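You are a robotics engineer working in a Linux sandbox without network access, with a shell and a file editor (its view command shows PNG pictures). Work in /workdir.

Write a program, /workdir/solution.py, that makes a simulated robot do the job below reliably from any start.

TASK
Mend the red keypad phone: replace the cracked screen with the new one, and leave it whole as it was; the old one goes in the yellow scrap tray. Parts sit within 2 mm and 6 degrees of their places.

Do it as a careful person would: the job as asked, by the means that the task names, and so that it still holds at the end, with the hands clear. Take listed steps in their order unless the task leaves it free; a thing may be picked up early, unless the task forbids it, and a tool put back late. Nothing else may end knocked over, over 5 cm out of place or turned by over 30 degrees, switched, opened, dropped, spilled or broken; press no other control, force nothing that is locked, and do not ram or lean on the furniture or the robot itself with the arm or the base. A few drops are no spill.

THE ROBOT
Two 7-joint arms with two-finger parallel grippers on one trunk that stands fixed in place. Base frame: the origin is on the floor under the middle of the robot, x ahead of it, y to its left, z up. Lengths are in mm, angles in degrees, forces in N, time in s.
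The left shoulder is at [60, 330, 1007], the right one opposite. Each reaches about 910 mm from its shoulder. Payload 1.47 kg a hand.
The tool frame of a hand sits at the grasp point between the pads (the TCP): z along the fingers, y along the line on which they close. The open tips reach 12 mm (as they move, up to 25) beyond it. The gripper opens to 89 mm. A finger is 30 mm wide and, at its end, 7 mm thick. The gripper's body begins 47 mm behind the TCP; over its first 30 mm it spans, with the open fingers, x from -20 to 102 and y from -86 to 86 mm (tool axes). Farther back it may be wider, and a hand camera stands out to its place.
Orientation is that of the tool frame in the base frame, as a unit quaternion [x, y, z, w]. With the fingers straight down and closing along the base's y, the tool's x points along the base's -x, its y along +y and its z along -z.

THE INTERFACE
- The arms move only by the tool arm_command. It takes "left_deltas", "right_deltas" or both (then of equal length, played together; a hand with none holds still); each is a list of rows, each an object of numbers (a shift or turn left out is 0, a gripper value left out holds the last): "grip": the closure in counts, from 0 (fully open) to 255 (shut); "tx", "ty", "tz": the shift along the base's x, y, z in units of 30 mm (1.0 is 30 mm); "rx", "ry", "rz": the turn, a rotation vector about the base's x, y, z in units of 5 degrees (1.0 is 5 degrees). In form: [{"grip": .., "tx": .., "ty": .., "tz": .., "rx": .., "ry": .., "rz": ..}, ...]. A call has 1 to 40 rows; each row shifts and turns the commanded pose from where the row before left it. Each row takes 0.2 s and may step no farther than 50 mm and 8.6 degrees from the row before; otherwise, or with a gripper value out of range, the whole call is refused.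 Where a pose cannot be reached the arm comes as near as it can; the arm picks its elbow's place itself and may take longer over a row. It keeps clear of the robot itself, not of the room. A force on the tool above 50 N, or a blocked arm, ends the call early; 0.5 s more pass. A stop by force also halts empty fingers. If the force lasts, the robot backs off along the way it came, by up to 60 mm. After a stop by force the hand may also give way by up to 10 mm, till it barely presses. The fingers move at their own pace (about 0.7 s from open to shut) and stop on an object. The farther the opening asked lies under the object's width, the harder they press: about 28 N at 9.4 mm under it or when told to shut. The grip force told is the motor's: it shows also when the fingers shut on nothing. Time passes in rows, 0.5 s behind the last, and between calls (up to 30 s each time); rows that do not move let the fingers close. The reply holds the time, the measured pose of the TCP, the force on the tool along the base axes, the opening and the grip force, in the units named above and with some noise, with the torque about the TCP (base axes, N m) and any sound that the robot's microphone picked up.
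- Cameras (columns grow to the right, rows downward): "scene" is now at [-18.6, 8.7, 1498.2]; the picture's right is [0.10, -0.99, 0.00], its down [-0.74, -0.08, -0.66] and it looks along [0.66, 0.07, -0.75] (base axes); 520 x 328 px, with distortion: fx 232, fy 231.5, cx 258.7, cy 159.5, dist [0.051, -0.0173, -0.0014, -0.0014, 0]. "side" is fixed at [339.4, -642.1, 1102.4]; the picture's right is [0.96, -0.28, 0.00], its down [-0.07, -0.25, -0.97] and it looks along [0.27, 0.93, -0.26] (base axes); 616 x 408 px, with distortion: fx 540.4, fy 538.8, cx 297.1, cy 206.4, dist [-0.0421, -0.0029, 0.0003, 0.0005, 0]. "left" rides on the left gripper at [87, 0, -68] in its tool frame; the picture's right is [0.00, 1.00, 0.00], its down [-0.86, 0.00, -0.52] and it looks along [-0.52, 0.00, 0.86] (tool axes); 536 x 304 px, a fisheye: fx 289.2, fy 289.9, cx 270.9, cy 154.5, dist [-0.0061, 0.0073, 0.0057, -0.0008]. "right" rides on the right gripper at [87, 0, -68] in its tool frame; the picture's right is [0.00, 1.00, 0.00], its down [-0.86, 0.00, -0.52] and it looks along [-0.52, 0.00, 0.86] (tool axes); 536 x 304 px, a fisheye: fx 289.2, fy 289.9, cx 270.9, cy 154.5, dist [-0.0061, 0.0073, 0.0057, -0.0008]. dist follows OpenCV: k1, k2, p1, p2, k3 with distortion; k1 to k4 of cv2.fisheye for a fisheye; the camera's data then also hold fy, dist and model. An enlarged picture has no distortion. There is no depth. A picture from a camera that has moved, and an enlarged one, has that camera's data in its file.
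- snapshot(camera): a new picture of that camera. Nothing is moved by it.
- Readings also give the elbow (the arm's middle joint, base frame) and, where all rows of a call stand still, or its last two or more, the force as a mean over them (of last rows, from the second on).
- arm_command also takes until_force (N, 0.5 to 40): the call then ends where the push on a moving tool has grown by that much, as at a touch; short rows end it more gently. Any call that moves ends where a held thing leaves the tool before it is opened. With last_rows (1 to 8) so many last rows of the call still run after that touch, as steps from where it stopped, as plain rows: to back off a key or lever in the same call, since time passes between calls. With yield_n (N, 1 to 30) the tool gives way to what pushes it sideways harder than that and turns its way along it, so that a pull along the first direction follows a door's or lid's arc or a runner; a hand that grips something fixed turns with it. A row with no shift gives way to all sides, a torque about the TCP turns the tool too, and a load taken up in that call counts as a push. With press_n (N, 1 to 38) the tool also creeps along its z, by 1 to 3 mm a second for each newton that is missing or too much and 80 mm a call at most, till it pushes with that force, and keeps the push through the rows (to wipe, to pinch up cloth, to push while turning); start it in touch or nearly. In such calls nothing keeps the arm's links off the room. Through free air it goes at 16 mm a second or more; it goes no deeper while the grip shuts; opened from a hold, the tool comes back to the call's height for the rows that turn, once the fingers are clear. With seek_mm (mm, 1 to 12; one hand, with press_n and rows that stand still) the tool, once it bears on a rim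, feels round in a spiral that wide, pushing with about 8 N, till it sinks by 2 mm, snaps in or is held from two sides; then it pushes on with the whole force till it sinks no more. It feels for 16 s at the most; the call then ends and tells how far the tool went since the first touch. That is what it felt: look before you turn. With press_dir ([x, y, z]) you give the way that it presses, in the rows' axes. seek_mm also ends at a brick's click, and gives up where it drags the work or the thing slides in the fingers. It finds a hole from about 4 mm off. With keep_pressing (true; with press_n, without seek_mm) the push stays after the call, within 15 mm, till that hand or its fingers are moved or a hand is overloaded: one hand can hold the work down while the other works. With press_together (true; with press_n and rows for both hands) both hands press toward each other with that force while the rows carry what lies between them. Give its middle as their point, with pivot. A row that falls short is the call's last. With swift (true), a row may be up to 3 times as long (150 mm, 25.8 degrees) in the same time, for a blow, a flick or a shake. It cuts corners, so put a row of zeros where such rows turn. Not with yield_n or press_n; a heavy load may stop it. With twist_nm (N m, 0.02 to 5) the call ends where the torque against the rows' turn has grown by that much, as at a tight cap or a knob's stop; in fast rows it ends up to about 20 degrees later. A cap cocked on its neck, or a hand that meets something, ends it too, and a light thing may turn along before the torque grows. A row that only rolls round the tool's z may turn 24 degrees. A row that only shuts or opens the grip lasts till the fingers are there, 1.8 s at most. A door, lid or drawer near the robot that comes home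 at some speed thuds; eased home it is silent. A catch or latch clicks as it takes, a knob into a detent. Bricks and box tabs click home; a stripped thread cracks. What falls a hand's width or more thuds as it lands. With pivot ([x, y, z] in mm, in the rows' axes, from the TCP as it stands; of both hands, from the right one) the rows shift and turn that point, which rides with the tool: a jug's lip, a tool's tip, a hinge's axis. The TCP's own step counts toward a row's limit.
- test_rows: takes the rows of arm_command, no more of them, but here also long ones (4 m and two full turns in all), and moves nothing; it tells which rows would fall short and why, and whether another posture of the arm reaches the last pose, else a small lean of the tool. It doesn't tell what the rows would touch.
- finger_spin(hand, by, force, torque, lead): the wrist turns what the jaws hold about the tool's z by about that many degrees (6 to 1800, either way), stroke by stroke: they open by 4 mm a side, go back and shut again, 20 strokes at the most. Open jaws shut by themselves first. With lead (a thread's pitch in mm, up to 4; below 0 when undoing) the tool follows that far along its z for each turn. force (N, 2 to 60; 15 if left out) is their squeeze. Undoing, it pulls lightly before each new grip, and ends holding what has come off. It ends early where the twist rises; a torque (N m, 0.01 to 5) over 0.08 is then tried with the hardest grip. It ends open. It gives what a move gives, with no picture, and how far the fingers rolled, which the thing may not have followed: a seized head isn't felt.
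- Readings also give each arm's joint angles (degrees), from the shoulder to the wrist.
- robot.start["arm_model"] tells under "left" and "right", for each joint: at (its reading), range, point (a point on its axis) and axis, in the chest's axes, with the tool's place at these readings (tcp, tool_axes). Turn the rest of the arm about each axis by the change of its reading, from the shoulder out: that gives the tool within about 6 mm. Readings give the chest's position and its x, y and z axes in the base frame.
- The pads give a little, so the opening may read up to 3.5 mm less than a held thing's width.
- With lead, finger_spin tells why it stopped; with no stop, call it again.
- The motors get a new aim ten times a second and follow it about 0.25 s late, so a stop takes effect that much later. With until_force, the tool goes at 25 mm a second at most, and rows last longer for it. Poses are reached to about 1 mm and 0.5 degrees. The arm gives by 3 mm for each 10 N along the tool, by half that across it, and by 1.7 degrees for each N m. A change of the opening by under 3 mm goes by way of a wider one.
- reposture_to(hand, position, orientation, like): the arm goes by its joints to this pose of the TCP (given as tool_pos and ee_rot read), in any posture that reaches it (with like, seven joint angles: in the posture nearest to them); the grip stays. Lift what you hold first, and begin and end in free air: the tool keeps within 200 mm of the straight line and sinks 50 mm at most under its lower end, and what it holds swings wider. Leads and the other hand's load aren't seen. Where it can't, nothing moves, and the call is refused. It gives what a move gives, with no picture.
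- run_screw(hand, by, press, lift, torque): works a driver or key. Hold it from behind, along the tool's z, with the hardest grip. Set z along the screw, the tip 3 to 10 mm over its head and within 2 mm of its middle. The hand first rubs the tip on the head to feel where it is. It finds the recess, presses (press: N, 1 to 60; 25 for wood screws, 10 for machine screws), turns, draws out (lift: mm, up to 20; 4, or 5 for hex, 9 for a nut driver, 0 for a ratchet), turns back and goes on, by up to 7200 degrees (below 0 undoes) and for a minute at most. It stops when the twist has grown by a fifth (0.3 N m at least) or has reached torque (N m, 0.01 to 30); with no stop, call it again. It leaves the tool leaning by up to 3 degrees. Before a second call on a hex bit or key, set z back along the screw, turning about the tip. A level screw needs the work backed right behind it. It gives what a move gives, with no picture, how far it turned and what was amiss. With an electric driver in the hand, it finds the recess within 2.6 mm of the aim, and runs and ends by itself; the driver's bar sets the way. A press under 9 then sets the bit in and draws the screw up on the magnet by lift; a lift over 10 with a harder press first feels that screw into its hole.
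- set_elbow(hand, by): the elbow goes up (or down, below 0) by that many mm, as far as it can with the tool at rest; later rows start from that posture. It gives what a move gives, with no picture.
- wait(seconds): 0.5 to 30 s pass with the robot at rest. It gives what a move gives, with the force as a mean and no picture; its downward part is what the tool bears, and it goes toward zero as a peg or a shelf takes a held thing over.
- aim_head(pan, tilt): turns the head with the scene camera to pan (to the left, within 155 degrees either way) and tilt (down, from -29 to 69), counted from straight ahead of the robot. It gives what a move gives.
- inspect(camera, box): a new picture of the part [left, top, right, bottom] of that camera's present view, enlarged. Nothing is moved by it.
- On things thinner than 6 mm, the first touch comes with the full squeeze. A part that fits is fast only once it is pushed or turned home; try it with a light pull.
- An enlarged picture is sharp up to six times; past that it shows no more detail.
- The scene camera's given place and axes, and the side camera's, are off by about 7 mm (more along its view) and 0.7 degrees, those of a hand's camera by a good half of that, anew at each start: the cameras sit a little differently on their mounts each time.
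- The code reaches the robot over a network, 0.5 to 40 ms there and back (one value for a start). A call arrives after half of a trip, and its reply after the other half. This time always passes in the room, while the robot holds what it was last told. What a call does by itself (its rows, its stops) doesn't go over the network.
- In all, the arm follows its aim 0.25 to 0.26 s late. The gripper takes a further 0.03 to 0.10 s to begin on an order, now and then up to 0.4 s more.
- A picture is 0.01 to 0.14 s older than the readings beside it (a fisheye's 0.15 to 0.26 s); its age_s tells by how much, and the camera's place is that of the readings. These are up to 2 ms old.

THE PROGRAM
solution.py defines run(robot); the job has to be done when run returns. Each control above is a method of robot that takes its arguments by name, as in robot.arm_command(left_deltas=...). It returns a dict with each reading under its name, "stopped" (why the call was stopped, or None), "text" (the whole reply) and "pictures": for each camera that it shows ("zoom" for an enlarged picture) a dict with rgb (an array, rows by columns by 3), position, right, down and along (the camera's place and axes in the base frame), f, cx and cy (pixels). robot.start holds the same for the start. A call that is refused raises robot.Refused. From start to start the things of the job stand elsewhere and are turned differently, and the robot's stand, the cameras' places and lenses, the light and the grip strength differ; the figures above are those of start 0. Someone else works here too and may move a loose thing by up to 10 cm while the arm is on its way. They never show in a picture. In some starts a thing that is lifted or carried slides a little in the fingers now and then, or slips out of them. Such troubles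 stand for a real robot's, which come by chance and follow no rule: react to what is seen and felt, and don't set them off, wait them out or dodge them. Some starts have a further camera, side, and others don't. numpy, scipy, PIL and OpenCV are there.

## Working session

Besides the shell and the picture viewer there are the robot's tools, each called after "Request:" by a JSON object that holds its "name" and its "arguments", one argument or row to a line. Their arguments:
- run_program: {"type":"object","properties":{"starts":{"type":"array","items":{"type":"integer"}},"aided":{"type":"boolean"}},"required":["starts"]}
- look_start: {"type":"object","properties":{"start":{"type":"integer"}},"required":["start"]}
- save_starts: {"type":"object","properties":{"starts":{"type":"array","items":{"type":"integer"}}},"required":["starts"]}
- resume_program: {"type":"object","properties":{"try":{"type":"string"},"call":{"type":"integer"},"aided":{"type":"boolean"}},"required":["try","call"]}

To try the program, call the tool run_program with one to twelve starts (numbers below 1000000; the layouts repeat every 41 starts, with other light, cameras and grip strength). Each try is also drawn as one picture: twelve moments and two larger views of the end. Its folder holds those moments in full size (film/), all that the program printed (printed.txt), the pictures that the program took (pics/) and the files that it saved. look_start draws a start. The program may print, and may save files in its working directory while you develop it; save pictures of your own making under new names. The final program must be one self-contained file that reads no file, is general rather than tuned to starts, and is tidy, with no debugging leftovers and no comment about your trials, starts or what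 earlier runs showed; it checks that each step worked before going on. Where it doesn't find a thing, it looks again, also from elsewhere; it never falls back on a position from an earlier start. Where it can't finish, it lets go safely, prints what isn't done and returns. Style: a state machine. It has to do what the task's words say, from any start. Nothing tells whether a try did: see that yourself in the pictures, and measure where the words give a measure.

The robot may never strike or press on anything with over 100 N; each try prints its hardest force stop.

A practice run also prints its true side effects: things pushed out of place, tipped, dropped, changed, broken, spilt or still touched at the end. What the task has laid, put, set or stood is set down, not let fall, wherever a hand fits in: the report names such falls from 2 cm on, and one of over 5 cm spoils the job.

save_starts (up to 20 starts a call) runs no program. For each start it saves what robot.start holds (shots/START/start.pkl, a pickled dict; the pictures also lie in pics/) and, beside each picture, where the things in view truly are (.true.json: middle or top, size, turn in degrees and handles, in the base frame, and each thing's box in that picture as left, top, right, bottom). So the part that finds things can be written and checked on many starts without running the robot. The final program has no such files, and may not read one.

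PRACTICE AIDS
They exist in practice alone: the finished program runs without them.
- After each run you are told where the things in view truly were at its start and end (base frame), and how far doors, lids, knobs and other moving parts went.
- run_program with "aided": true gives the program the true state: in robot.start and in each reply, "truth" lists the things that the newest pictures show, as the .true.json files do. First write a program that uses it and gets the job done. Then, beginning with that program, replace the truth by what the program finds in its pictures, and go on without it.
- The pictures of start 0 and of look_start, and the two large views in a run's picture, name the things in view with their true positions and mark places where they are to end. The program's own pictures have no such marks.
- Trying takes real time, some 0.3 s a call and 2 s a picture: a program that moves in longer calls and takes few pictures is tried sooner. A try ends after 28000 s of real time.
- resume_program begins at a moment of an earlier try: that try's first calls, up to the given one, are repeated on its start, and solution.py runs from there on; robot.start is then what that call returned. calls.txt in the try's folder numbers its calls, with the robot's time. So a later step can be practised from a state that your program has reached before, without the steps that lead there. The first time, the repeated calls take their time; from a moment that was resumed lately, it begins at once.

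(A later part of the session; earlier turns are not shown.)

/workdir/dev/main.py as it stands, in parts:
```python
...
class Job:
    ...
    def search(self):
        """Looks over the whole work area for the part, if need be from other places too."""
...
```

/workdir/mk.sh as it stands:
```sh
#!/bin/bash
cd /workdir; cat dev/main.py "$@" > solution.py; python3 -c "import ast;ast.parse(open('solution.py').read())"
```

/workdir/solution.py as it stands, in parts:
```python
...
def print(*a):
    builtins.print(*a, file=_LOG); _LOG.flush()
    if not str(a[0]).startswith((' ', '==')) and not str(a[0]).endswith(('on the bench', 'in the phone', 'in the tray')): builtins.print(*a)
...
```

Request:
{"name": "run_program", "arguments": {
  "starts": [27182,28705,28727,28734,28713,28735]
}}

```text
start 27182: the program ran to its end; ended at 689 s after 609 calls; force stops 0; side effects: none; picture: runs/039_start27182/film.png
truly, at the start (base frame, mm): new screen middle [419.0, 90.0, 742.0], turned -119.0 degrees; red front shell middle [550.0, 160.0, 760.0], turned -90.0 degrees; red battery cover middle [550.0, 160.0, 768.0], turned -90.0 degrees; yellow scrap tray top [570.0, -5.0, 744.0], turned -90.0 degrees; kitchen scale middle [450.0, -250.0, 787.0], turned -90.0 degrees; kitchen scale tare button middle [364.0, -305.0, 797.0], slid to -0.0 (shut 0.0, open 2.0); yellow scrap tray middle [570.0, -5.0, 752.0], turned -90.0 degrees; phone leaflet middle [748.0, 154.0, 873.0], turned -91.0 degrees; top left drawer middle [425.0, -316.0, 649.0], slid to 0.0 (shut 0.0, open 280.0)
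truly, at the end (base frame, mm): new screen middle [573.0, 159.0, 759.0], turned -90.0 degrees; red front shell middle [550.0, 160.0, 760.0], turned -90.0 degrees; red battery cover middle [550.0, 160.0, 768.0], turned -90.0 degrees; cracked screen middle [571.0, -2.0, 746.0], turned -90.0 degrees; yellow scrap tray top [570.0, -5.0, 744.0], turned -90.0 degrees; phone leaflet middle [748.0, 154.0, 873.0], turned -91.0 degrees; top left small parts cabinet drawer middle [655.0, -230.0, 1026.0], slid to 0.0 (shut 0.0, open 125.0); kitchen scale tare button middle [364.0, -305.0, 797.0], slid to -0.0 (shut 0.0, open 2.0); second left small parts cabinet drawer middle [655.0, -230.0, 953.0], slid to 0.0 (shut 0.0, open 125.0); kitchen scale middle [450.0, -250.0, 787.0], turned -90.0 degrees; yellow scrap tray middle [570.0, -5.0, 752.0], turned -90.0 degrees; third left small parts cabinet drawer middle [655.0, -230.0, 880.0], slid to 0.0 (shut 0.0, open 125.0); second second small parts cabinet drawer middle [752.0, -230.0, 953.0], slid to 0.0 (shut 0.0, open 125.0); bottom left small parts cabinet drawer middle [655.0, -230.0, 807.0], slid to 0.0 (shut 0.0, open 125.0); third second small parts cabinet drawer middle [752.0, -230.0, 880.0], slid to 0.0 (shut 0.0, open 125.0)
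truly, parts that move: kitchen scale tare button slides from 0 (shut) to 2 (open) mm: -0 at the start, -0 to -0 on the way, -0 at the end; top left drawer slides from 0 (shut) to 280 (open) mm: 0 at the start, 0 to 0 on the way, 0 at the end; lower left drawer slides from 0 (shut) to 280 (open) mm: 0 at the start, 0 to 0 on the way, 0 at the end; top left small parts cabinet drawer slides from 0 (shut) to 125 (open) mm: 0 at the start, 0 to 0 on the way, 0 at the end; second left small parts cabinet drawer slides from 0 (shut) to 125 (open) mm: 0 at the start, 0 to 0 on the way, 0 at the end; third left small parts cabinet drawer slides from 0 (shut) to 125 (open) mm: 0 at the start, 0 to 0 on the way, 0 at the end; second second small parts cabinet drawer slides from 0 (shut) to 125 (open) mm: 0 at the start, 0 to 0 on the way, 0 at the end; bottom left small parts cabinet drawer slides from 0 (shut) to 125 (open) mm: 0 at the start, 0 to 0 on the way, 0 at the end
phone found at [550.  159.9 740.2]
LOST t=431.5 w 44.2 gf 0.2 stopped in row 8 (left hand): the held thing left the tool; the commanded pose is now the measured one [499.5 178.9 801.7]
inner frame: slipped out of the fingers
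cover: not seen where it was
the phone is mended
END 689.3 117 real 1035 cpu 110

start 28705: the program ran to its end; ended at 622 s after 579 calls; force stops 0; side effects: none; picture: runs/039_start28705/film.png
truly, at the start (base frame, mm): new screen middle [391.0, 103.0, 742.0], turned -98.0 degrees; red front shell middle [550.0, 160.0, 760.0], turned -90.0 degrees; red battery cover middle [550.0, 160.0, 768.0], turned -90.0 degrees; yellow scrap tray top [557.0, 18.0, 744.0], turned -164.0 degrees; second left small parts cabinet drawer middle [654.0, -230.0, 953.0], slid to 0.0 (shut 0.0, open 125.0); kitchen scale middle [450.0, -250.0, 787.0], turned -90.0 degrees; third left small parts cabinet drawer middle [654.0, -230.0, 880.0], slid to 0.0 (shut 0.0, open 125.0); yellow scrap tray middle [557.0, 18.0, 752.0], turned -164.0 degrees; bottom left small parts cabinet drawer middle [654.0, -230.0, 807.0], slid to 0.0 (shut 0.0, open 125.0); kitchen scale tare button middle [364.0, -305.0, 797.0], slid to -0.0 (shut 0.0, open 2.0); top left drawer middle [425.0, -316.0, 649.0], slid to 0.0 (shut 0.0, open 280.0); phone leaflet middle [786.0, 131.0, 873.0], turned -82.0 degrees
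truly, at the end (base frame, mm): new screen middle [573.0, 160.0, 759.0], turned -90.0 degrees; red front shell middle [550.0, 160.0, 760.0], turned -90.0 degrees; red battery cover middle [550.0, 160.0, 768.0], turned -90.0 degrees; cracked screen middle [556.0, 20.0, 746.0], turned -90.0 degrees; yellow scrap tray top [557.0, 18.0, 744.0], turned -164.0 degrees; top left small parts cabinet drawer middle [654.0, -230.0, 1026.0], slid to 0.0 (shut 0.0, open 125.0); kitchen scale tare button middle [364.0, -305.0, 797.0], slid to -0.0 (shut 0.0, open 2.0); phone leaflet middle [786.0, 131.0, 873.0], turned -82.0 degrees; second left small parts cabinet drawer middle [654.0, -230.0, 953.0], slid to 0.0 (shut 0.0, open 125.0); kitchen scale middle [450.0, -250.0, 787.0], turned -90.0 degrees; yellow scrap tray middle [557.0, 18.0, 752.0], turned -164.0 degrees; third left small parts cabinet drawer middle [654.0, -230.0, 880.0], slid to 0.0 (shut 0.0, open 125.0); second second small parts cabinet drawer middle [751.0, -230.0, 953.0], slid to 0.0 (shut 0.0, open 125.0); bottom left small parts cabinet drawer middle [654.0, -230.0, 807.0], slid to 0.0 (shut 0.0, open 125.0); third second small parts cabinet drawer middle [751.0, -230.0, 880.0], slid to 0.0 (shut 0.0, open 125.0)
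truly, parts that move: second left small parts cabinet drawer slides from 0 (shut) to 125 (open) mm: 0 at the start, 0 to 0 on the way, 0 at the end; third left small parts cabinet drawer slides from 0 (shut) to 125 (open) mm: 0 at the start, 0 to 0 on the way, 0 at the end; bottom left small parts cabinet drawer slides from 0 (shut) to 125 (open) mm: 0 at the start, 0 to 0 on the way, 0 at the end; kitchen scale tare button slides from 0 (shut) to 2 (open) mm: -0 at the start, -0 to -0 on the way, -0 at the end; top left drawer slides from 0 (shut) to 280 (open) mm: 0 at the start, 0 to 0 on the way, 0 at the end; top left small parts cabinet drawer slides from 0 (shut) to 125 (open) mm: 0 at the start, 0 to 0 on the way, 0 at the end; second second small parts cabinet drawer slides from 0 (shut) to 125 (open) mm: 0 at the start, 0 to 0 on the way, 0 at the end; third second small parts cabinet drawer slides from 0 (shut) to 125 (open) mm: 0 at the start, 0 to 0 on the way, 0 at the end
phone found at [549.9 160.  740.2]
battery: not seen where it was
the phone is mended
END 621.6 110 real 939 cpu 77

start 28727: the program ran to its end; ended at 587 s after 546 calls; force stops 0; side effects: none; picture: runs/039_start28727/film.png
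truly, at the start (base frame, mm): new screen middle [428.0, 155.0, 742.0], turned -94.0 degrees; red front shell middle [550.0, 160.0, 760.0], turned -90.0 degrees; red battery cover middle [550.0, 160.0, 768.0], turned -90.0 degrees; yellow scrap tray top [570.0, 35.0, 744.0], turned -114.0 degrees; top left small parts cabinet drawer middle [655.0, -230.0, 1026.0], slid to 0.0 (shut 0.0, open 125.0); second left small parts cabinet drawer middle [655.0, -230.0, 953.0], slid to 0.0 (shut 0.0, open 125.0); kitchen scale middle [450.0, -250.0, 787.0], turned -90.0 degrees; kitchen scale tare button middle [364.0, -305.0, 797.0], slid to -0.0 (shut 0.0, open 2.0); third left small parts cabinet drawer middle [655.0, -230.0, 880.0], slid to 0.0 (shut 0.0, open 125.0); yellow scrap tray middle [570.0, 35.0, 752.0], turned -114.0 degrees; bottom left small parts cabinet drawer middle [655.0, -230.0, 807.0], slid to 0.0 (shut 0.0, open 125.0); phone leaflet middle [818.0, 170.0, 873.0], turned -89.0 degrees
truly, at the end (base frame, mm): new screen middle [573.0, 160.0, 759.0], turned -90.0 degrees; red front shell middle [550.0, 160.0, 760.0], turned -90.0 degrees; red battery cover middle [550.0, 160.0, 768.0], turned -90.0 degrees; cracked screen middle [571.0, 37.0, 746.0], turned -90.0 degrees; yellow scrap tray top [570.0, 35.0, 744.0], turned -114.0 degrees; top left small parts cabinet drawer middle [655.0, -230.0, 1026.0], slid to 0.0 (shut 0.0, open 125.0); kitchen scale tare button middle [364.0, -305.0, 797.0], slid to -0.0 (shut 0.0, open 2.0); yellow scrap tray middle [570.0, 35.0, 752.0], turned -114.0 degrees; phone leaflet middle [818.0, 170.0, 873.0], turned -89.0 degrees; second left small parts cabinet drawer middle [655.0, -230.0, 953.0], slid to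 0.0 (shut 0.0, open 125.0); kitchen scale middle [450.0, -250.0, 787.0], turned -90.0 degrees; third left small parts cabinet drawer middle [655.0, -230.0, 880.0], slid to 0.0 (shut 0.0, open 125.0); second second small parts cabinet drawer middle [752.0, -230.0, 953.0], slid to 0.0 (shut 0.0, open 125.0); bottom left small parts cabinet drawer middle [655.0, -230.0, 807.0], slid to 0.0 (shut 0.0, open 125.0); third second small parts cabinet drawer middle [752.0, -230.0, 880.0], slid to 0.0 (shut 0.0, open 125.0)
truly, parts that move: top left small parts cabinet drawer slides from 0 (shut) to 125 (open) mm: 0 at the start, 0 to 0 on the way, 0 at the end; second left small parts cabinet drawer slides from 0 (shut) to 125 (open) mm: 0 at the start, 0 to 0 on the way, 0 at the end; kitchen scale tare button slides from 0 (shut) to 2 (open) mm: -0 at the start, -0 to -0 on the way, -0 at the end; third left small parts cabinet drawer slides from 0 (shut) to 125 (open) mm: 0 at the start, 0 to 0 on the way, 0 at the end; bottom left small parts cabinet drawer slides from 0 (shut) to 125 (open) mm: 0 at the start, 0 to 0 on the way, 0 at the end; bottom second small parts cabinet drawer slides from 0 (shut) to 125 (open) mm: 0 at the start, 0 to 0 on the way, 0 at the end; top left drawer slides from 0 (shut) to 280 (open) mm: 0 at the start, 0 to 0 on the way, 0 at the end; second second small parts cabinet drawer slides from 0 (shut) to 125 (open) mm: 0 at the start, 0 to 0 on the way, 0 at the end
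phone found at [550.  160.  739.9]
the phone is mended
END 586.5 105 real 845 cpu 62

start 28734: the program ran to its end; ended at 597 s after 544 calls; force stops 0; side effects: none; picture: runs/039_start28734/film.png
truly, at the start (base frame, mm): new screen middle [468.0, -46.0, 742.0], turned -60.0 degrees; red front shell middle [550.0, 160.0, 760.0], turned -90.0 degrees; red battery cover middle [550.0, 160.0, 768.0], turned -90.0 degrees; yellow scrap tray top [411.0, 151.0, 744.0], turned -1.0 degrees; top left small parts cabinet drawer middle [654.0, -230.0, 1026.0], slid to 0.0 (shut 0.0, open 125.0); second left small parts cabinet drawer middle [654.0, -230.0, 953.0], slid to 0.0 (shut 0.0, open 125.0); third left small parts cabinet drawer middle [654.0, -230.0, 880.0], slid to 0.0 (shut 0.0, open 125.0); kitchen scale middle [450.0, -250.0, 787.0], turned -90.0 degrees; yellow scrap tray middle [411.0, 151.0, 752.0], turned -1.0 degrees; top second small parts cabinet drawer middle [751.0, -230.0, 1026.0], slid to 0.0 (shut 0.0, open 125.0); bottom left small parts cabinet drawer middle [654.0, -230.0, 807.0], slid to 0.0 (shut 0.0, open 125.0); phone leaflet middle [761.0, 233.0, 873.0], turned -90.0 degrees; second second small parts cabinet drawer middle [751.0, -230.0, 953.0], slid to 0.0 (shut 0.0, open 125.0); kitchen scale tare button middle [364.0, -305.0, 797.0], slid to -0.0 (shut 0.0, open 2.0); third second small parts cabinet drawer middle [751.0, -230.0, 880.0], slid to 0.0 (shut 0.0, open 125.0); bottom second small parts cabinet drawer middle [751.0, -230.0, 807.0], slid to 0.0 (shut 0.0, open 125.0)
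truly, at the end (base frame, mm): new screen middle [572.0, 159.0, 759.0], turned -90.0 degrees; red front shell middle [550.0, 160.0, 760.0], turned -90.0 degrees; red battery cover middle [550.0, 160.0, 768.0], turned -90.0 degrees; cracked screen middle [414.0, 153.0, 746.0], turned -90.0 degrees; yellow scrap tray top [411.0, 151.0, 744.0], turned -1.0 degrees; phone leaflet middle [761.0, 233.0, 873.0], turned -90.0 degrees; top left small parts cabinet drawer middle [654.0, -230.0, 1026.0], slid to 0.0 (shut 0.0, open 125.0); kitchen scale tare button middle [364.0, -305.0, 797.0], slid to -0.0 (shut 0.0, open 2.0); second left small parts cabinet drawer middle [654.0, -230.0, 953.0], slid to 0.0 (shut 0.0, open 125.0); kitchen scale middle [450.0, -250.0, 787.0], turned -90.0 degrees; yellow scrap tray middle [411.0, 151.0, 752.0], turned -1.0 degrees; third left small parts cabinet drawer middle [654.0, -230.0, 880.0], slid to 0.0 (shut 0.0, open 125.0); top second small parts cabinet drawer middle [751.0, -230.0, 1026.0], slid to 0.0 (shut 0.0, open 125.0); second second small parts cabinet drawer middle [751.0, -230.0, 953.0], slid to 0.0 (shut 0.0, open 125.0); bottom left small parts cabinet drawer middle [654.0, -230.0, 807.0], slid to 0.0 (shut 0.0, open 125.0); third second small parts cabinet drawer middle [751.0, -230.0, 880.0], slid to 0.0 (shut 0.0, open 125.0)
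truly, parts that move: top left small parts cabinet drawer slides from 0 (shut) to 125 (open) mm: 0 at the start, 0 to 0 on the way, 0 at the end; second left small parts cabinet drawer slides from 0 (shut) to 125 (open) mm: 0 at the start, 0 to 0 on the way, 0 at the end; third left small parts cabinet drawer slides from 0 (shut) to 125 (open) mm: 0 at the start, 0 to 0 on the way, 0 at the end; top second small parts cabinet drawer slides from 0 (shut) to 125 (open) mm: 0 at the start, 0 to 0 on the way, 0 at the end; bottom left small parts cabinet drawer slides from 0 (shut) to 125 (open) mm: 0 at the start, 0 to 0 on the way, 0 at the end; second second small parts cabinet drawer slides from 0 (shut) to 125 (open) mm: 0 at the start, 0 to 0 on the way, 0 at the end; kitchen scale tare button slides from 0 (shut) to 2 (open) mm: -0 at the start, -0 to -0 on the way, -0 at the end; third second small parts cabinet drawer slides from 0 (shut) to 125 (open) mm: 0 at the start, 0 to 0 on the way, 0 at the end
phone found at [550.1 160.1 740. ]
the phone is mended
END 596.7 105 real 886 cpu 61

start 28713: the program ran to its end; ended at 588 s after 557 calls; force stops 0; side effects: none; picture: runs/039_start28713/film.png
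truly, at the start (base frame, mm): new screen middle [415.0, 112.0, 742.0], turned -93.0 degrees; red front shell middle [550.0, 160.0, 760.0], turned -90.0 degrees; red battery cover middle [550.0, 160.0, 768.0], turned -90.0 degrees; yellow scrap tray top [543.0, 33.0, 744.0], turned -158.0 degrees; top left small parts cabinet drawer middle [654.0, -230.0, 1026.0], slid to 0.0 (shut 0.0, open 125.0); second left small parts cabinet drawer middle [654.0, -230.0, 953.0], slid to 0.0 (shut 0.0, open 125.0); yellow scrap tray middle [543.0, 33.0, 752.0], turned -158.0 degrees; third left small parts cabinet drawer middle [654.0, -230.0, 880.0], slid to 0.0 (shut 0.0, open 125.0); kitchen scale middle [450.0, -250.0, 787.0], turned -90.0 degrees; bottom left small parts cabinet drawer middle [654.0, -230.0, 807.0], slid to 0.0 (shut 0.0, open 125.0); top second small parts cabinet drawer middle [751.0, -230.0, 1026.0], slid to 0.0 (shut 0.0, open 125.0); second second small parts cabinet drawer middle [751.0, -230.0, 953.0], slid to 0.0 (shut 0.0, open 125.0); kitchen scale tare button middle [364.0, -305.0, 797.0], slid to -0.0 (shut 0.0, open 2.0); third second small parts cabinet drawer middle [751.0, -230.0, 880.0], slid to 0.0 (shut 0.0, open 125.0); bottom second small parts cabinet drawer middle [751.0, -230.0, 807.0], slid to 0.0 (shut 0.0, open 125.0); phone leaflet middle [847.0, 143.0, 873.0], turned -98.0 degrees
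truly, at the end (base frame, mm): new screen middle [573.0, 160.0, 759.0], turned -90.0 degrees; red front shell middle [550.0, 160.0, 760.0], turned -90.0 degrees; red battery cover middle [550.0, 160.0, 768.0], turned -90.0 degrees; cracked screen middle [544.0, 35.0, 746.0], turned -90.0 degrees; yellow scrap tray top [543.0, 33.0, 744.0], turned -158.0 degrees; top left small parts cabinet drawer middle [654.0, -230.0, 1026.0], slid to 0.0 (shut 0.0, open 125.0); kitchen scale tare button middle [364.0, -305.0, 797.0], slid to -0.0 (shut 0.0, open 2.0); second left small parts cabinet drawer middle [654.0, -230.0, 953.0], slid to 0.0 (shut 0.0, open 125.0); kitchen scale middle [450.0, -250.0, 787.0], turned -90.0 degrees; yellow scrap tray middle [543.0, 33.0, 752.0], turned -158.0 degrees; phone leaflet middle [847.0, 143.0, 873.0], turned -98.0 degrees; third left small parts cabinet drawer middle [654.0, -230.0, 880.0], slid to 0.0 (shut 0.0, open 125.0); top second small parts cabinet drawer middle [751.0, -230.0, 1026.0], slid to 0.0 (shut 0.0, open 125.0); second second small parts cabinet drawer middle [751.0, -230.0, 953.0], slid to 0.0 (shut 0.0, open 125.0); bottom left small parts cabinet drawer middle [654.0, -230.0, 807.0], slid to 0.0 (shut 0.0, open 125.0); third second small parts cabinet drawer middle [751.0, -230.0, 880.0], slid to 0.0 (shut 0.0, open 125.0)
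truly, parts that move: top left small parts cabinet drawer slides from 0 (shut) to 125 (open) mm: 0 at the start, 0 to 0 on the way, 0 at the end; second left small parts cabinet drawer slides from 0 (shut) to 125 (open) mm: 0 at the start, 0 to 0 on the way, 0 at the end; third left small parts cabinet drawer slides from 0 (shut) to 125 (open) mm: 0 at the start, 0 to 0 on the way, 0 at the end; bottom left small parts cabinet drawer slides from 0 (shut) to 125 (open) mm: 0 at the start, 0 to 0 on the way, 0 at the end; top second small parts cabinet drawer slides from 0 (shut) to 125 (open) mm: 0 at the start, 0 to 0 on the way, 0 at the end; second second small parts cabinet drawer slides from 0 (shut) to 125 (open) mm: 0 at the start, 0 to 0 on the way, 0 at the end; kitchen scale tare button slides from 0 (shut) to 2 (open) mm: -0 at the start, -0 to -0 on the way, -0 at the end; third second small parts cabinet drawer slides from 0 (shut) to 125 (open) mm: 0 at the start, 0 to 0 on the way, 0 at the end
phone found at [550.  159.9 739.8]
the phone is mended
END 587.6 105 real 883 cpu 62

start 28735: the program ran to its end; ended at 633 s after 583 calls; force stops 0; side effects: none; picture: runs/039_start28735/film.png
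truly, at the start (base frame, mm): new screen middle [433.0, 151.0, 742.0], turned -87.0 degrees; red front shell middle [550.0, 160.0, 760.0], turned -90.0 degrees; red battery cover middle [550.0, 160.0, 768.0], turned -90.0 degrees; yellow scrap tray top [519.0, 15.0, 744.0], turned -105.0 degrees; top left small parts cabinet drawer middle [654.0, -230.0, 1026.0], slid to 0.0 (shut 0.0, open 125.0); yellow scrap tray middle [519.0, 15.0, 752.0], turned -105.0 degrees; second left small parts cabinet drawer middle [654.0, -230.0, 953.0], slid to 0.0 (shut 0.0, open 125.0); third left small parts cabinet drawer middle [654.0, -230.0, 880.0], slid to 0.0 (shut 0.0, open 125.0); kitchen scale middle [450.0, -250.0, 787.0], turned -90.0 degrees; bottom left small parts cabinet drawer middle [654.0, -230.0, 807.0], slid to 0.0 (shut 0.0, open 125.0); top second small parts cabinet drawer middle [751.0, -230.0, 1026.0], slid to 0.0 (shut 0.0, open 125.0); second second small parts cabinet drawer middle [751.0, -230.0, 953.0], slid to 0.0 (shut 0.0, open 125.0); kitchen scale tare button middle [364.0, -305.0, 797.0], slid to -0.0 (shut 0.0, open 2.0); third second small parts cabinet drawer middle [751.0, -230.0, 880.0], slid to 0.0 (shut 0.0, open 125.0); bottom second small parts cabinet drawer middle [751.0, -230.0, 807.0], slid to 0.0 (shut 0.0, open 125.0); phone leaflet middle [819.0, 150.0, 873.0], turned -92.0 degrees
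truly, at the end (base frame, mm): new screen middle [572.0, 159.0, 759.0], turned -90.0 degrees; red front shell middle [550.0, 160.0, 760.0], turned -90.0 degrees; red battery cover middle [550.0, 160.0, 768.0], turned -90.0 degrees; cracked screen middle [520.0, 17.0, 746.0], turned -90.0 degrees; yellow scrap tray top [519.0, 15.0, 744.0], turned -105.0 degrees; top left small parts cabinet drawer middle [654.0, -230.0, 1026.0], slid to 0.0 (shut 0.0, open 125.0); kitchen scale tare button middle [364.0, -305.0, 797.0], slid to -0.0 (shut 0.0, open 2.0); second left small parts cabinet drawer middle [654.0, -230.0, 953.0], slid to 0.0 (shut 0.0, open 125.0); kitchen scale middle [450.0, -250.0, 787.0], turned -90.0 degrees; phone leaflet middle [819.0, 150.0, 873.0], turned -92.0 degrees; yellow scrap tray middle [519.0, 15.0, 752.0], turned -105.0 degrees; third left small parts cabinet drawer middle [654.0, -230.0, 880.0], slid to 0.0 (shut 0.0, open 125.0); top second small parts cabinet drawer middle [751.0, -230.0, 1026.0], slid to 0.0 (shut 0.0, open 125.0); second second small parts cabinet drawer middle [751.0, -230.0, 953.0], slid to 0.0 (shut 0.0, open 125.0); bottom left small parts cabinet drawer middle [654.0, -230.0, 807.0], slid to 0.0 (shut 0.0, open 125.0); third second small parts cabinet drawer middle [751.0, -230.0, 880.0], slid to 0.0 (shut 0.0, open 125.0)
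truly, parts that move: top left small parts cabinet drawer slides from 0 (shut) to 125 (open) mm: 0 at the start, 0 to 0 on the way, 0 at the end; second left small parts cabinet drawer slides from 0 (shut) to 125 (open) mm: 0 at the start, 0 to 0 on the way, 0 at the end; third left small parts cabinet drawer slides from 0 (shut) to 125 (open) mm: 0 at the start, 0 to 0 on the way, 0 at the end; bottom left small parts cabinet drawer slides from 0 (shut) to 125 (open) mm: 0 at the start, 0 to 0 on the way, 0 at the end; top second small parts cabinet drawer slides from 0 (shut) to 125 (open) mm: 0 at the start, 0 to 0 on the way, 0 at the end; second second small parts cabinet drawer slides from 0 (shut) to 125 (open) mm: 0 at the start, 0 to 0 on the way, 0 at the end; kitchen scale tare button slides from 0 (shut) to 2 (open) mm: -0 at the start, -0 to -0 on the way, -0 at the end; third second small parts cabinet drawer slides from 0 (shut) to 125 (open) mm: 0 at the start, 0 to 0 on the way, 0 at the end
phone found at [549.8 159.8 740. ]
inner frame: did not go home
LOST t=508.1 w 24.3 gf 0.1 stopped in row 9 (left hand): the held thing left the tool; the commanded pose is now the measured one [534.8 158.1 809.4]
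battery: slipped out of the fingers
the phone is mended
END 632.9 113 real 923 cpu 71
```

```bash
cd /workdir; ./mk.sh; cmp solution.py dev/main.py && cp dev/main.py dev/main_v9.py; for r in runs/039_*; do echo $r; grep -o "elbow_y<=[0-9]*" $r/log.txt | sed 's/.*<=//' | sort -n | tail -1; grep "HELD" $r/log.txt | cut -c1-200; done; grep -n -B14 -A22 "not seen where" runs/039_start27182/log.txt | cut -c1-200; grep -n -B10 -A16 "not seen where" runs/039_start28705/log.txt | cut -c1-200
```

```text
runs/039_start27182
335
    posture HELD [41.6, 1.0, -31.4, 145.8, 1.2, 33.0, 9.6] -> [4.5, -8.3, -0.3, 156.2, 0.1, 31.6, 3.8] [ 0.35 -0.22 -0.34 -0.1  -0.04  0.31]
    posture HELD [35.9, 4.3, -17.0, 143.3, 2.6, 32.2, 16.8] -> [20.3, -4.3, -2.0, 153.3, -0.3, 30.5, 18.4] [-0.13  0.13 -0.13 -0.07  0.1   0.1 ]
runs/039_start28705
345
    posture HELD [40.0, 1.5, -30.0, 145.3, 1.8, 33.4, 8.5] -> [4.7, -7.8, -0.5, 155.6, 0.2, 32.2, 3.9] [ 0.08  0.37  0.41 -0.18  0.06  0.12]
    posture HELD [30.0, 4.0, -11.3, 143.2, 1.4, 32.9, 18.0] -> [29.5, -4.3, -11.4, 153.1, -1.7, 31.0, 20.0] [-0.07  0.18 -0.38  0.02  0.08  0.01]
runs/039_start28713
336
    posture HELD [38.1, 1.5, -27.8, 145.4, 1.8, 33.4, 9.1] -> [4.8, -7.8, -0.4, 155.6, -0.5, 32.5, 4.9] [ 0.1   0.31  0.27  0.17 -0.2   0.07]
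    posture HELD [25.4, 4.7, -6.7, 143.1, 1.3, 31.9, 17.8] -> [25.0, -3.9, -6.9, 153.1, -0.7, 30.6, 19.0] [-0.3  -0.53  0.09 -0.08  0.11 -0.11]
runs/039_start28727
338
    posture HELD [40.7, 1.4, -31.3, 145.4, 1.5, 33.5, 8.2] -> [3.7, -7.9, -0.5, 156.0, -0.1, 31.9, 3.2] [-0.53  0.07 -0.09  0.05  0.18  0.06]
    posture HELD [32.1, 4.4, -13.9, 142.7, 1.8, 33.2, 16.7] -> [21.5, -4.4, -4.3, 153.3, -0.4, 30.9, 17.5] [-0.16  0.48 -0.26 -0.2   0.18  0.07]
runs/039_start28734
336
    posture HELD [36.1, 0.3, -28.2, 146.4, 0.0, 33.8, 7.9] -> [0.5, -9.0, -0.3, 156.7, 0.0, 32.5, -0.1] [ 0.31  0.19 -0.53 -0.14  0.13  0.29]
    posture HELD [36.8, 6.4, -22.0, 139.6, 4.1, 34.1, 11.5] -> [35.2, -0.2, -23.7, 147.3, -0.4, 32.6, 11.7] [-0.24 -0.17 -0.28 -0.08  0.14  0.15]
    posture HELD [19.7, 9.1, 0.2, 138.3, 29.2, 30.9, -95.5] -> [21.2, 1.7, 2.1, 148.0, 31.4, 27.6, -94.6] [0.32 0.56 0.02 0.07 0.03 0.13]
runs/039_start28735
336
    posture HELD [40.0, 1.0, -30.2, 145.6, 0.8, 33.3, 9.1] -> [4.7, -8.0, -0.8, 155.8, -0.2, 31.9, 4.0] [-0.05  0.16  0.26  0.    0.19  0.06]
    posture HELD [34.1, 4.6, -15.5, 142.5, 2.8, 33.3, 16.3] -> [22.3, -3.7, -4.5, 152.5, 0.0, 31.4, 17.8] [-0.19  0.47 -0.01 -0.18 -0.33  0.06]
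308-== judge t=556 elbow_y<=304 [33.5, 6.1, -6.9, 131.0, -6.3, 34.2, 31.8]
309-    pose [535.19 160.71 768.05] r[0.1  0.59 0.14] seat [-0.78  0.75 -1.12  0.1   0.59  0.21]
310-battery: in the phone
311-== look t=556 elbow_y<=-1000000000 [33.5, 6.1, -6.9, 131.0, -6.3, 34.2, 31.8]
312-    posture [33.5, 6.1, -6.9, 131.0, -6.3, 34.2, 31.8] -> [5.0, -6.6, -1.1, 142.4, 1.1, 56.1, 3.4] 
313-    fit locate 1 [99] [395.61 305.65 740.2 ] r[0.14 0.   0.19] d [-0.35  0.11 -0.25  0.05  0.44 -0.02]
314-    posture [5.1, -6.4, -1.0, 142.2, 1.0, 56.3, 3.6] -> [10.3, -4.3, 4.8, 139.9, 4.3, 56.1, 12.5] 
315-    fit locate 2 [99, 100] [395.64 305.56 740.17] r[-0.01 -0.03  0.27] d [ 0.03 -0.09 -0.03 -0.15 -0.03  0.08]
316-== judge t=565 elbow_y<=329 [10.4, -4.2, 4.9, 139.8, 4.3, 56.1, 12.6]
317-    pose [395.64 305.56 740.17] r[-0.01 -0.03  0.27] seat [-154.49  145.43  -19.01   -0.01   -0.03    0.34]
318-== grasp t=565 elbow_y<=-1000000000 [10.4, -4.2, 4.9, 139.8, 4.3, 56.1, 12.6]
319-    posture [10.5, -4.1, 5.0, 139.7, 4.2, 56.1, 12.3] -> [4.8, -14.5, -0.8, 153.2, -0.2, 41.4, 4.5] 
320-    fit grasp 3 [99, 100, 101] None 
321-    fit grasp 1 [101] None 
322:cover: not seen where it was
323-== look t=574 elbow_y<=334 [4.8, -13.4, -0.4, 154.6, -0.5, 38.4, 5.0]
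324-    posture [4.8, -14.9, -0.4, 153.9, -0.4, 40.6, 4.9] -> [5.0, -6.6, -0.9, 142.4, 1.0, 56.1, 3.3] 
325-    fit locate 1 [102] None 
326-    scan discover cover 0.39 [449.88 256.88 755.18] r[  4.28 -39.84  11.76]
327-    fit discover 1 [102] None 
328-    fit discover 1 [102] None 
329-    fit discover 1 [102] None 
330-    fit discover 1 [102] None 
331-    fit discover 1 [102] None 
332-    posture [5.0, -6.5, -0.8, 142.3, 0.8, 56.2, 4.0] -> [5.0, -6.5, -0.8, 142.3, 0.8, 56.2, 4.0] 
333-    fit locate 1 [103] None 
334-    scan discover cover 0.49 [455.77 254.29 735.17] r[ 16.65  37.62 -45.73]
335-    fit discover 1 [103] None 
336-    fit discover 1 [103] None 
337-    fit discover 1 [103] None 
338-    fit discover 1 [103] None 
339-    fit discover 1 [103] None 
340-== search t=590 elbow_y<=334 [5.0, -6.6, -1.0, 142.4, 1.1, 56.0, 3.0]
341-    scan search cover 0.78 [470.08 252.83 742.18] r[ 0.    0.   -0.07]
342-    posture [12.1, 7.2, 7.3, 86.1, -1.0, 86.6, 19.3] -> [22.6, 3.4, -12.2, 131.2, 2.6, 53.1, 8.5] 
343-    fit locate 1 [105] [468.76 253.1  740.59] r[ 0.03 -0.03 -0.83] d [-1.32  0.27 -1.58  0.03 -0.03 -0.76]
344-    fit locate 2 [105, 106] [468.99 253.06 740.33] r[ 0.02 -0.35 -0.8 ] d [ 0.23 -0.04 -0.26 -0.01 -0.33  0.03]
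261-inner frame: in the phone
262-== look t=461 elbow_y<=-1000000000 [39.0, 6.4, -22.2, 128.5, 0.9, 39.9, 16.2]
263-    fit locate 1 [84] [535.58 328.41 739.97] r[0.02 0.02 0.09] d [ 0.38 -0.3   0.82 -0.2  -0.45 -0.03]
264-    fit locate 2 [84, 85] [535.57 328.4  739.78] r[0.04 0.12 0.08] d [-0.01 -0.01 -0.19  0.02  0.1  -0.01]
265-== judge t=467 elbow_y<=313 [33.6, 5.7, -22.9, 133.3, 2.5, 37.6, 8.7]
266-    pose [535.57 328.4  739.78] r[0.04 0.12 0.08] seat [ -0.34 168.4  -29.39   0.04   0.12   0.07]
267-== grasp t=467 elbow_y<=-1000000000 [33.6, 5.7, -22.9, 133.3, 2.5, 37.6, 8.7]
268-    opening 44 -> w 44.4 gf 0.0 [508.6 247.1 847. ]
269-    fit grasp 3 [84, 85, 86] None 
270-    fit grasp 1 [86] None 
271:battery: not seen where it was
272-== look t=474 elbow_y<=305 [27.3, 14.6, -27.8, 125.7, 10.5, 42.0, -8.0]
273-    fit locate 1 [87] None 
274-    scan discover battery 0.49 [564.14 307.98 749.78] r[0.   0.   0.08]
275-    fit discover 1 [87] None 
276-    fit discover 1 [87] None 
277-    fit discover 1 [87] None 
278-    fit discover 1 [87] None 
279-    fit discover 1 [87] None 
280-    fit locate 1 [88] None 
281-    scan discover battery 0.88 [551.85 378.18 749.78] r[0.   0.   0.08]
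282-    fit discover 1 [88] [549.15 381.43 739.75] r[0.06 0.05 0.47] d [-0.1  -0.16 -0.03  0.06  0.05  0.39]
283-    fit locate 1 [89] [549.21 381.42 739.65] r[ 0.07 -0.    0.48] d [ 0.06 -0.02 -0.1   0.01 -0.06  0.01]
284-    fit locate 2 [89, 90] [549.04 381.42 739.22] r[0.18 0.32 0.51] d [-0.17  0.01 -0.43  0.12  0.32  0.02]
285-== judge t=495 elbow_y<=319 [30.6, 6.2, -26.7, 133.9, 4.5, 34.8, 0.4]
286-    pose [549.04 381.42 739.22] r[0.18 0.32 0.51] seat [ 13.14 221.41 -29.95   0.18   0.32   0.5 ]
287-== grasp t=495 elbow_y<=-1000000000 [30.6, 6.2, -26.7, 133.9, 4.5, 34.8, 0.4]
```

```bash
cd /workdir; cat endpics.py; python3 endpics.py 039_start27182 039_start28705 039_start28727 039_start28734 039_start28713 039_start28735
```

```text
"""montage of the last look at each seated part: the last picture over the phone before the hand leaves for the next part"""
import sys,glob,json,numpy as np,re
from PIL import Image,ImageDraw
rows=[]
for run in sys.argv[1:]:
    d=glob.glob('runs/'+run)[0]
    ph=[float(x) for x in re.search(r'found at \[(.*)\]',open(d+'/printed.txt').read()).group(1).split()]
    seq=[]
    for f in sorted(glob.glob(d+'/pics/*_zoom.json'),key=lambda f:int(f.split('/')[-1].split('_')[0])):
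        j=json.load(open(f)); p=np.array(j['position']); im=Image.open(f[:-5]+'.png')
        ray=np.array(j['along'])+np.array(j['right'])*(im.width/2-j['cx'])/j['f']+np.array(j['down'])*(im.height/2-j['cy'])/j['f']
        hit=p+ray*(765-p[2])/ray[2]
        seq.append((f,np.linalg.norm(hit[:2]-ph[:2])<45 and 900<p[2]<990,p[2]))
    ends=[seq[i][0] for i in range(1,len(seq)) if seq[i][1] and seq[i-1][1] and (i==len(seq)-1 or not seq[i+1][1] and seq[i+1][2]>900)]
    rows.append((run,[Image.open(f[:-5]+'.png') for f in ends[-5:]]))
S=270
M=Image.new('RGB',(5*S,S*len(rows)))
for r,(run,ims) in enumerate(rows):
    for c,im in enumerate(ims):
        im.thumbnail((S,S)); M.paste(im,(c*S,r*S))
    ImageDraw.Draw(M).text((3,r*S+3),run,fill=(255,255,0))
M.save('m.png')
```

View /workdir/m.png

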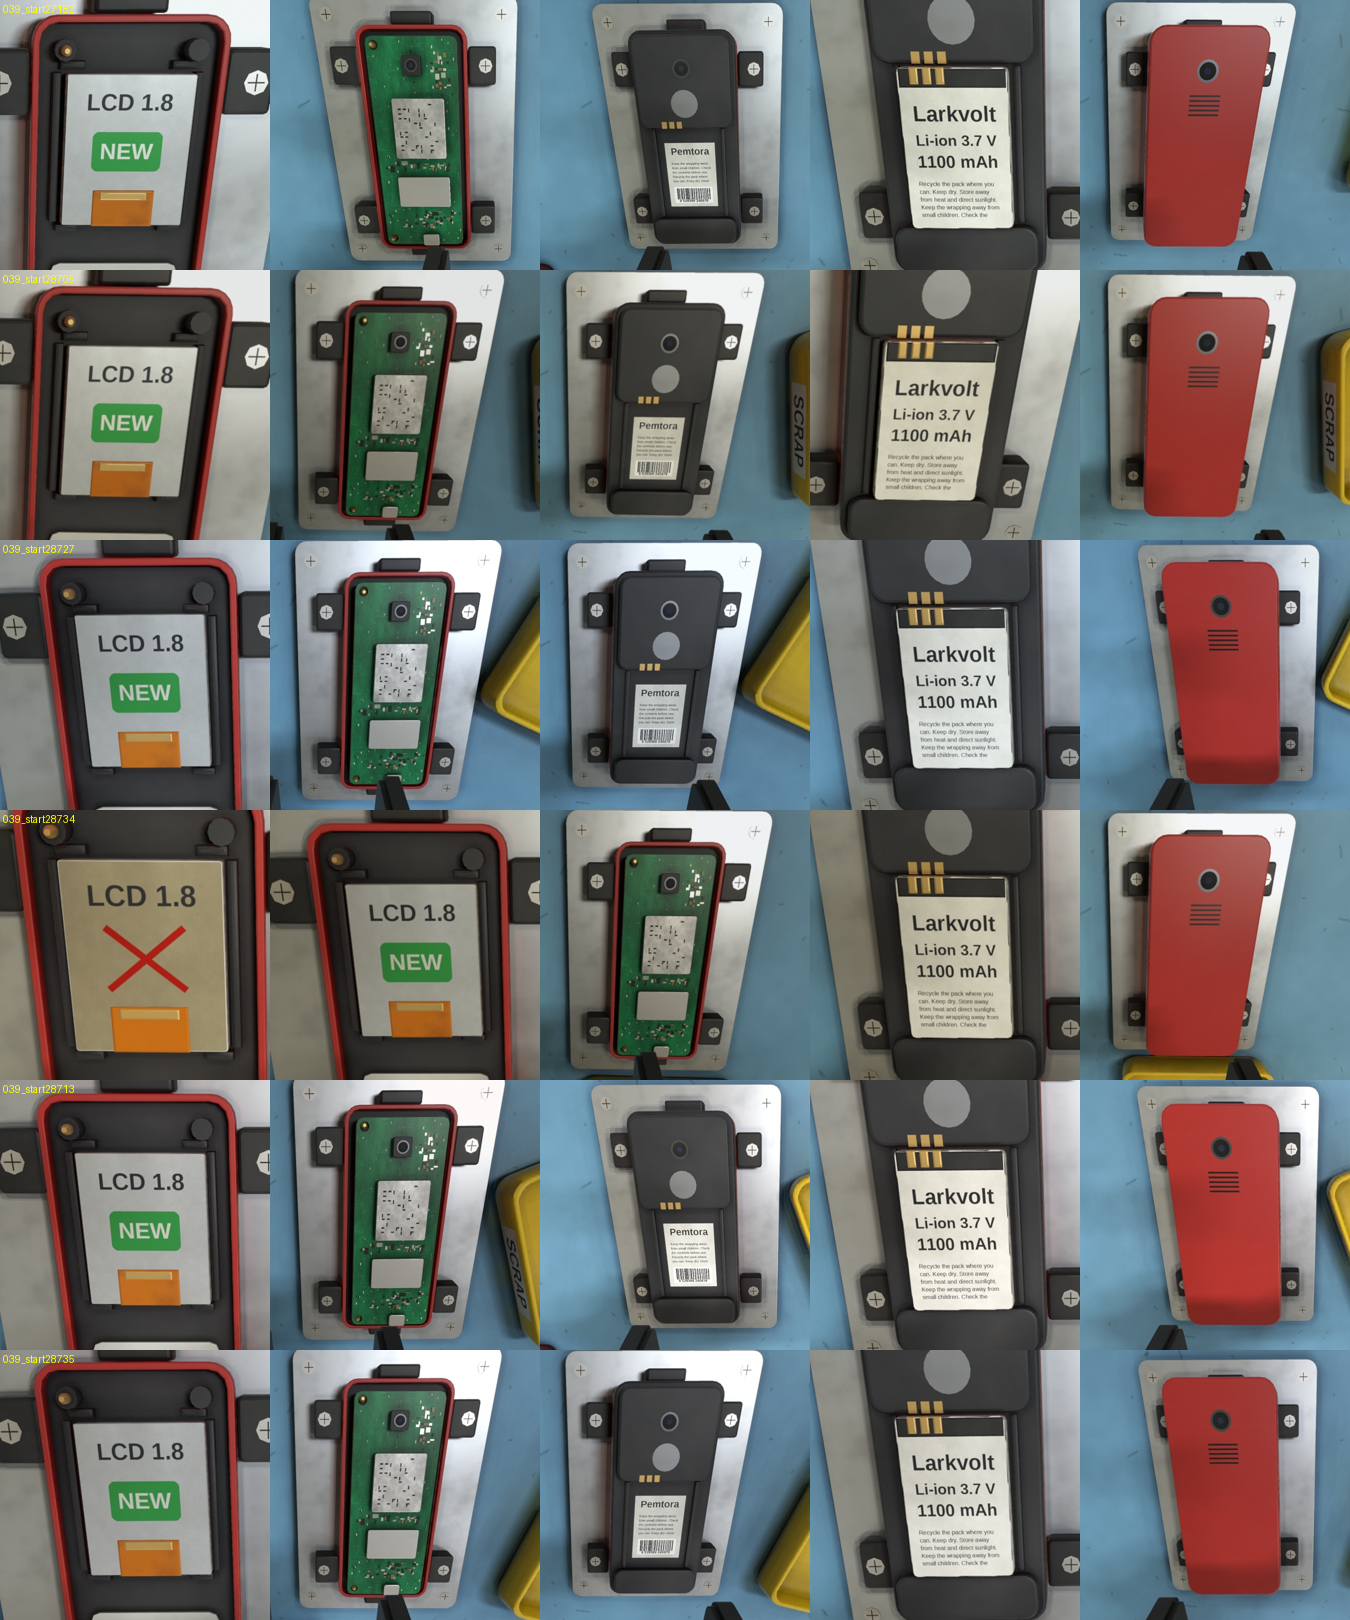

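```bash
cd /workdir; cmp solution.py dev/main.py && echo clean; python3 - <<'E'
import random,glob,re
tried={int(re.search(r'start(\d+)',d).group(1)) for d in glob.glob('runs/*_start*')}
r=random.SystemRandom(); out=[]
while len(out)<12:
    n=r.randrange(1000000)
    if n not in tried and n%41 not in [k%41 for k in out]: out.append(n)
print(out,[n%41 for n in out])
E
```

```text
clean
[647881, 766433, 391788, 364930, 21039, 734225, 290992, 141418, 329508, 578340, 552050, 514634] [40, 20, 33, 30, 6, 38, 15, 9, 32, 35, 26, 2]
```

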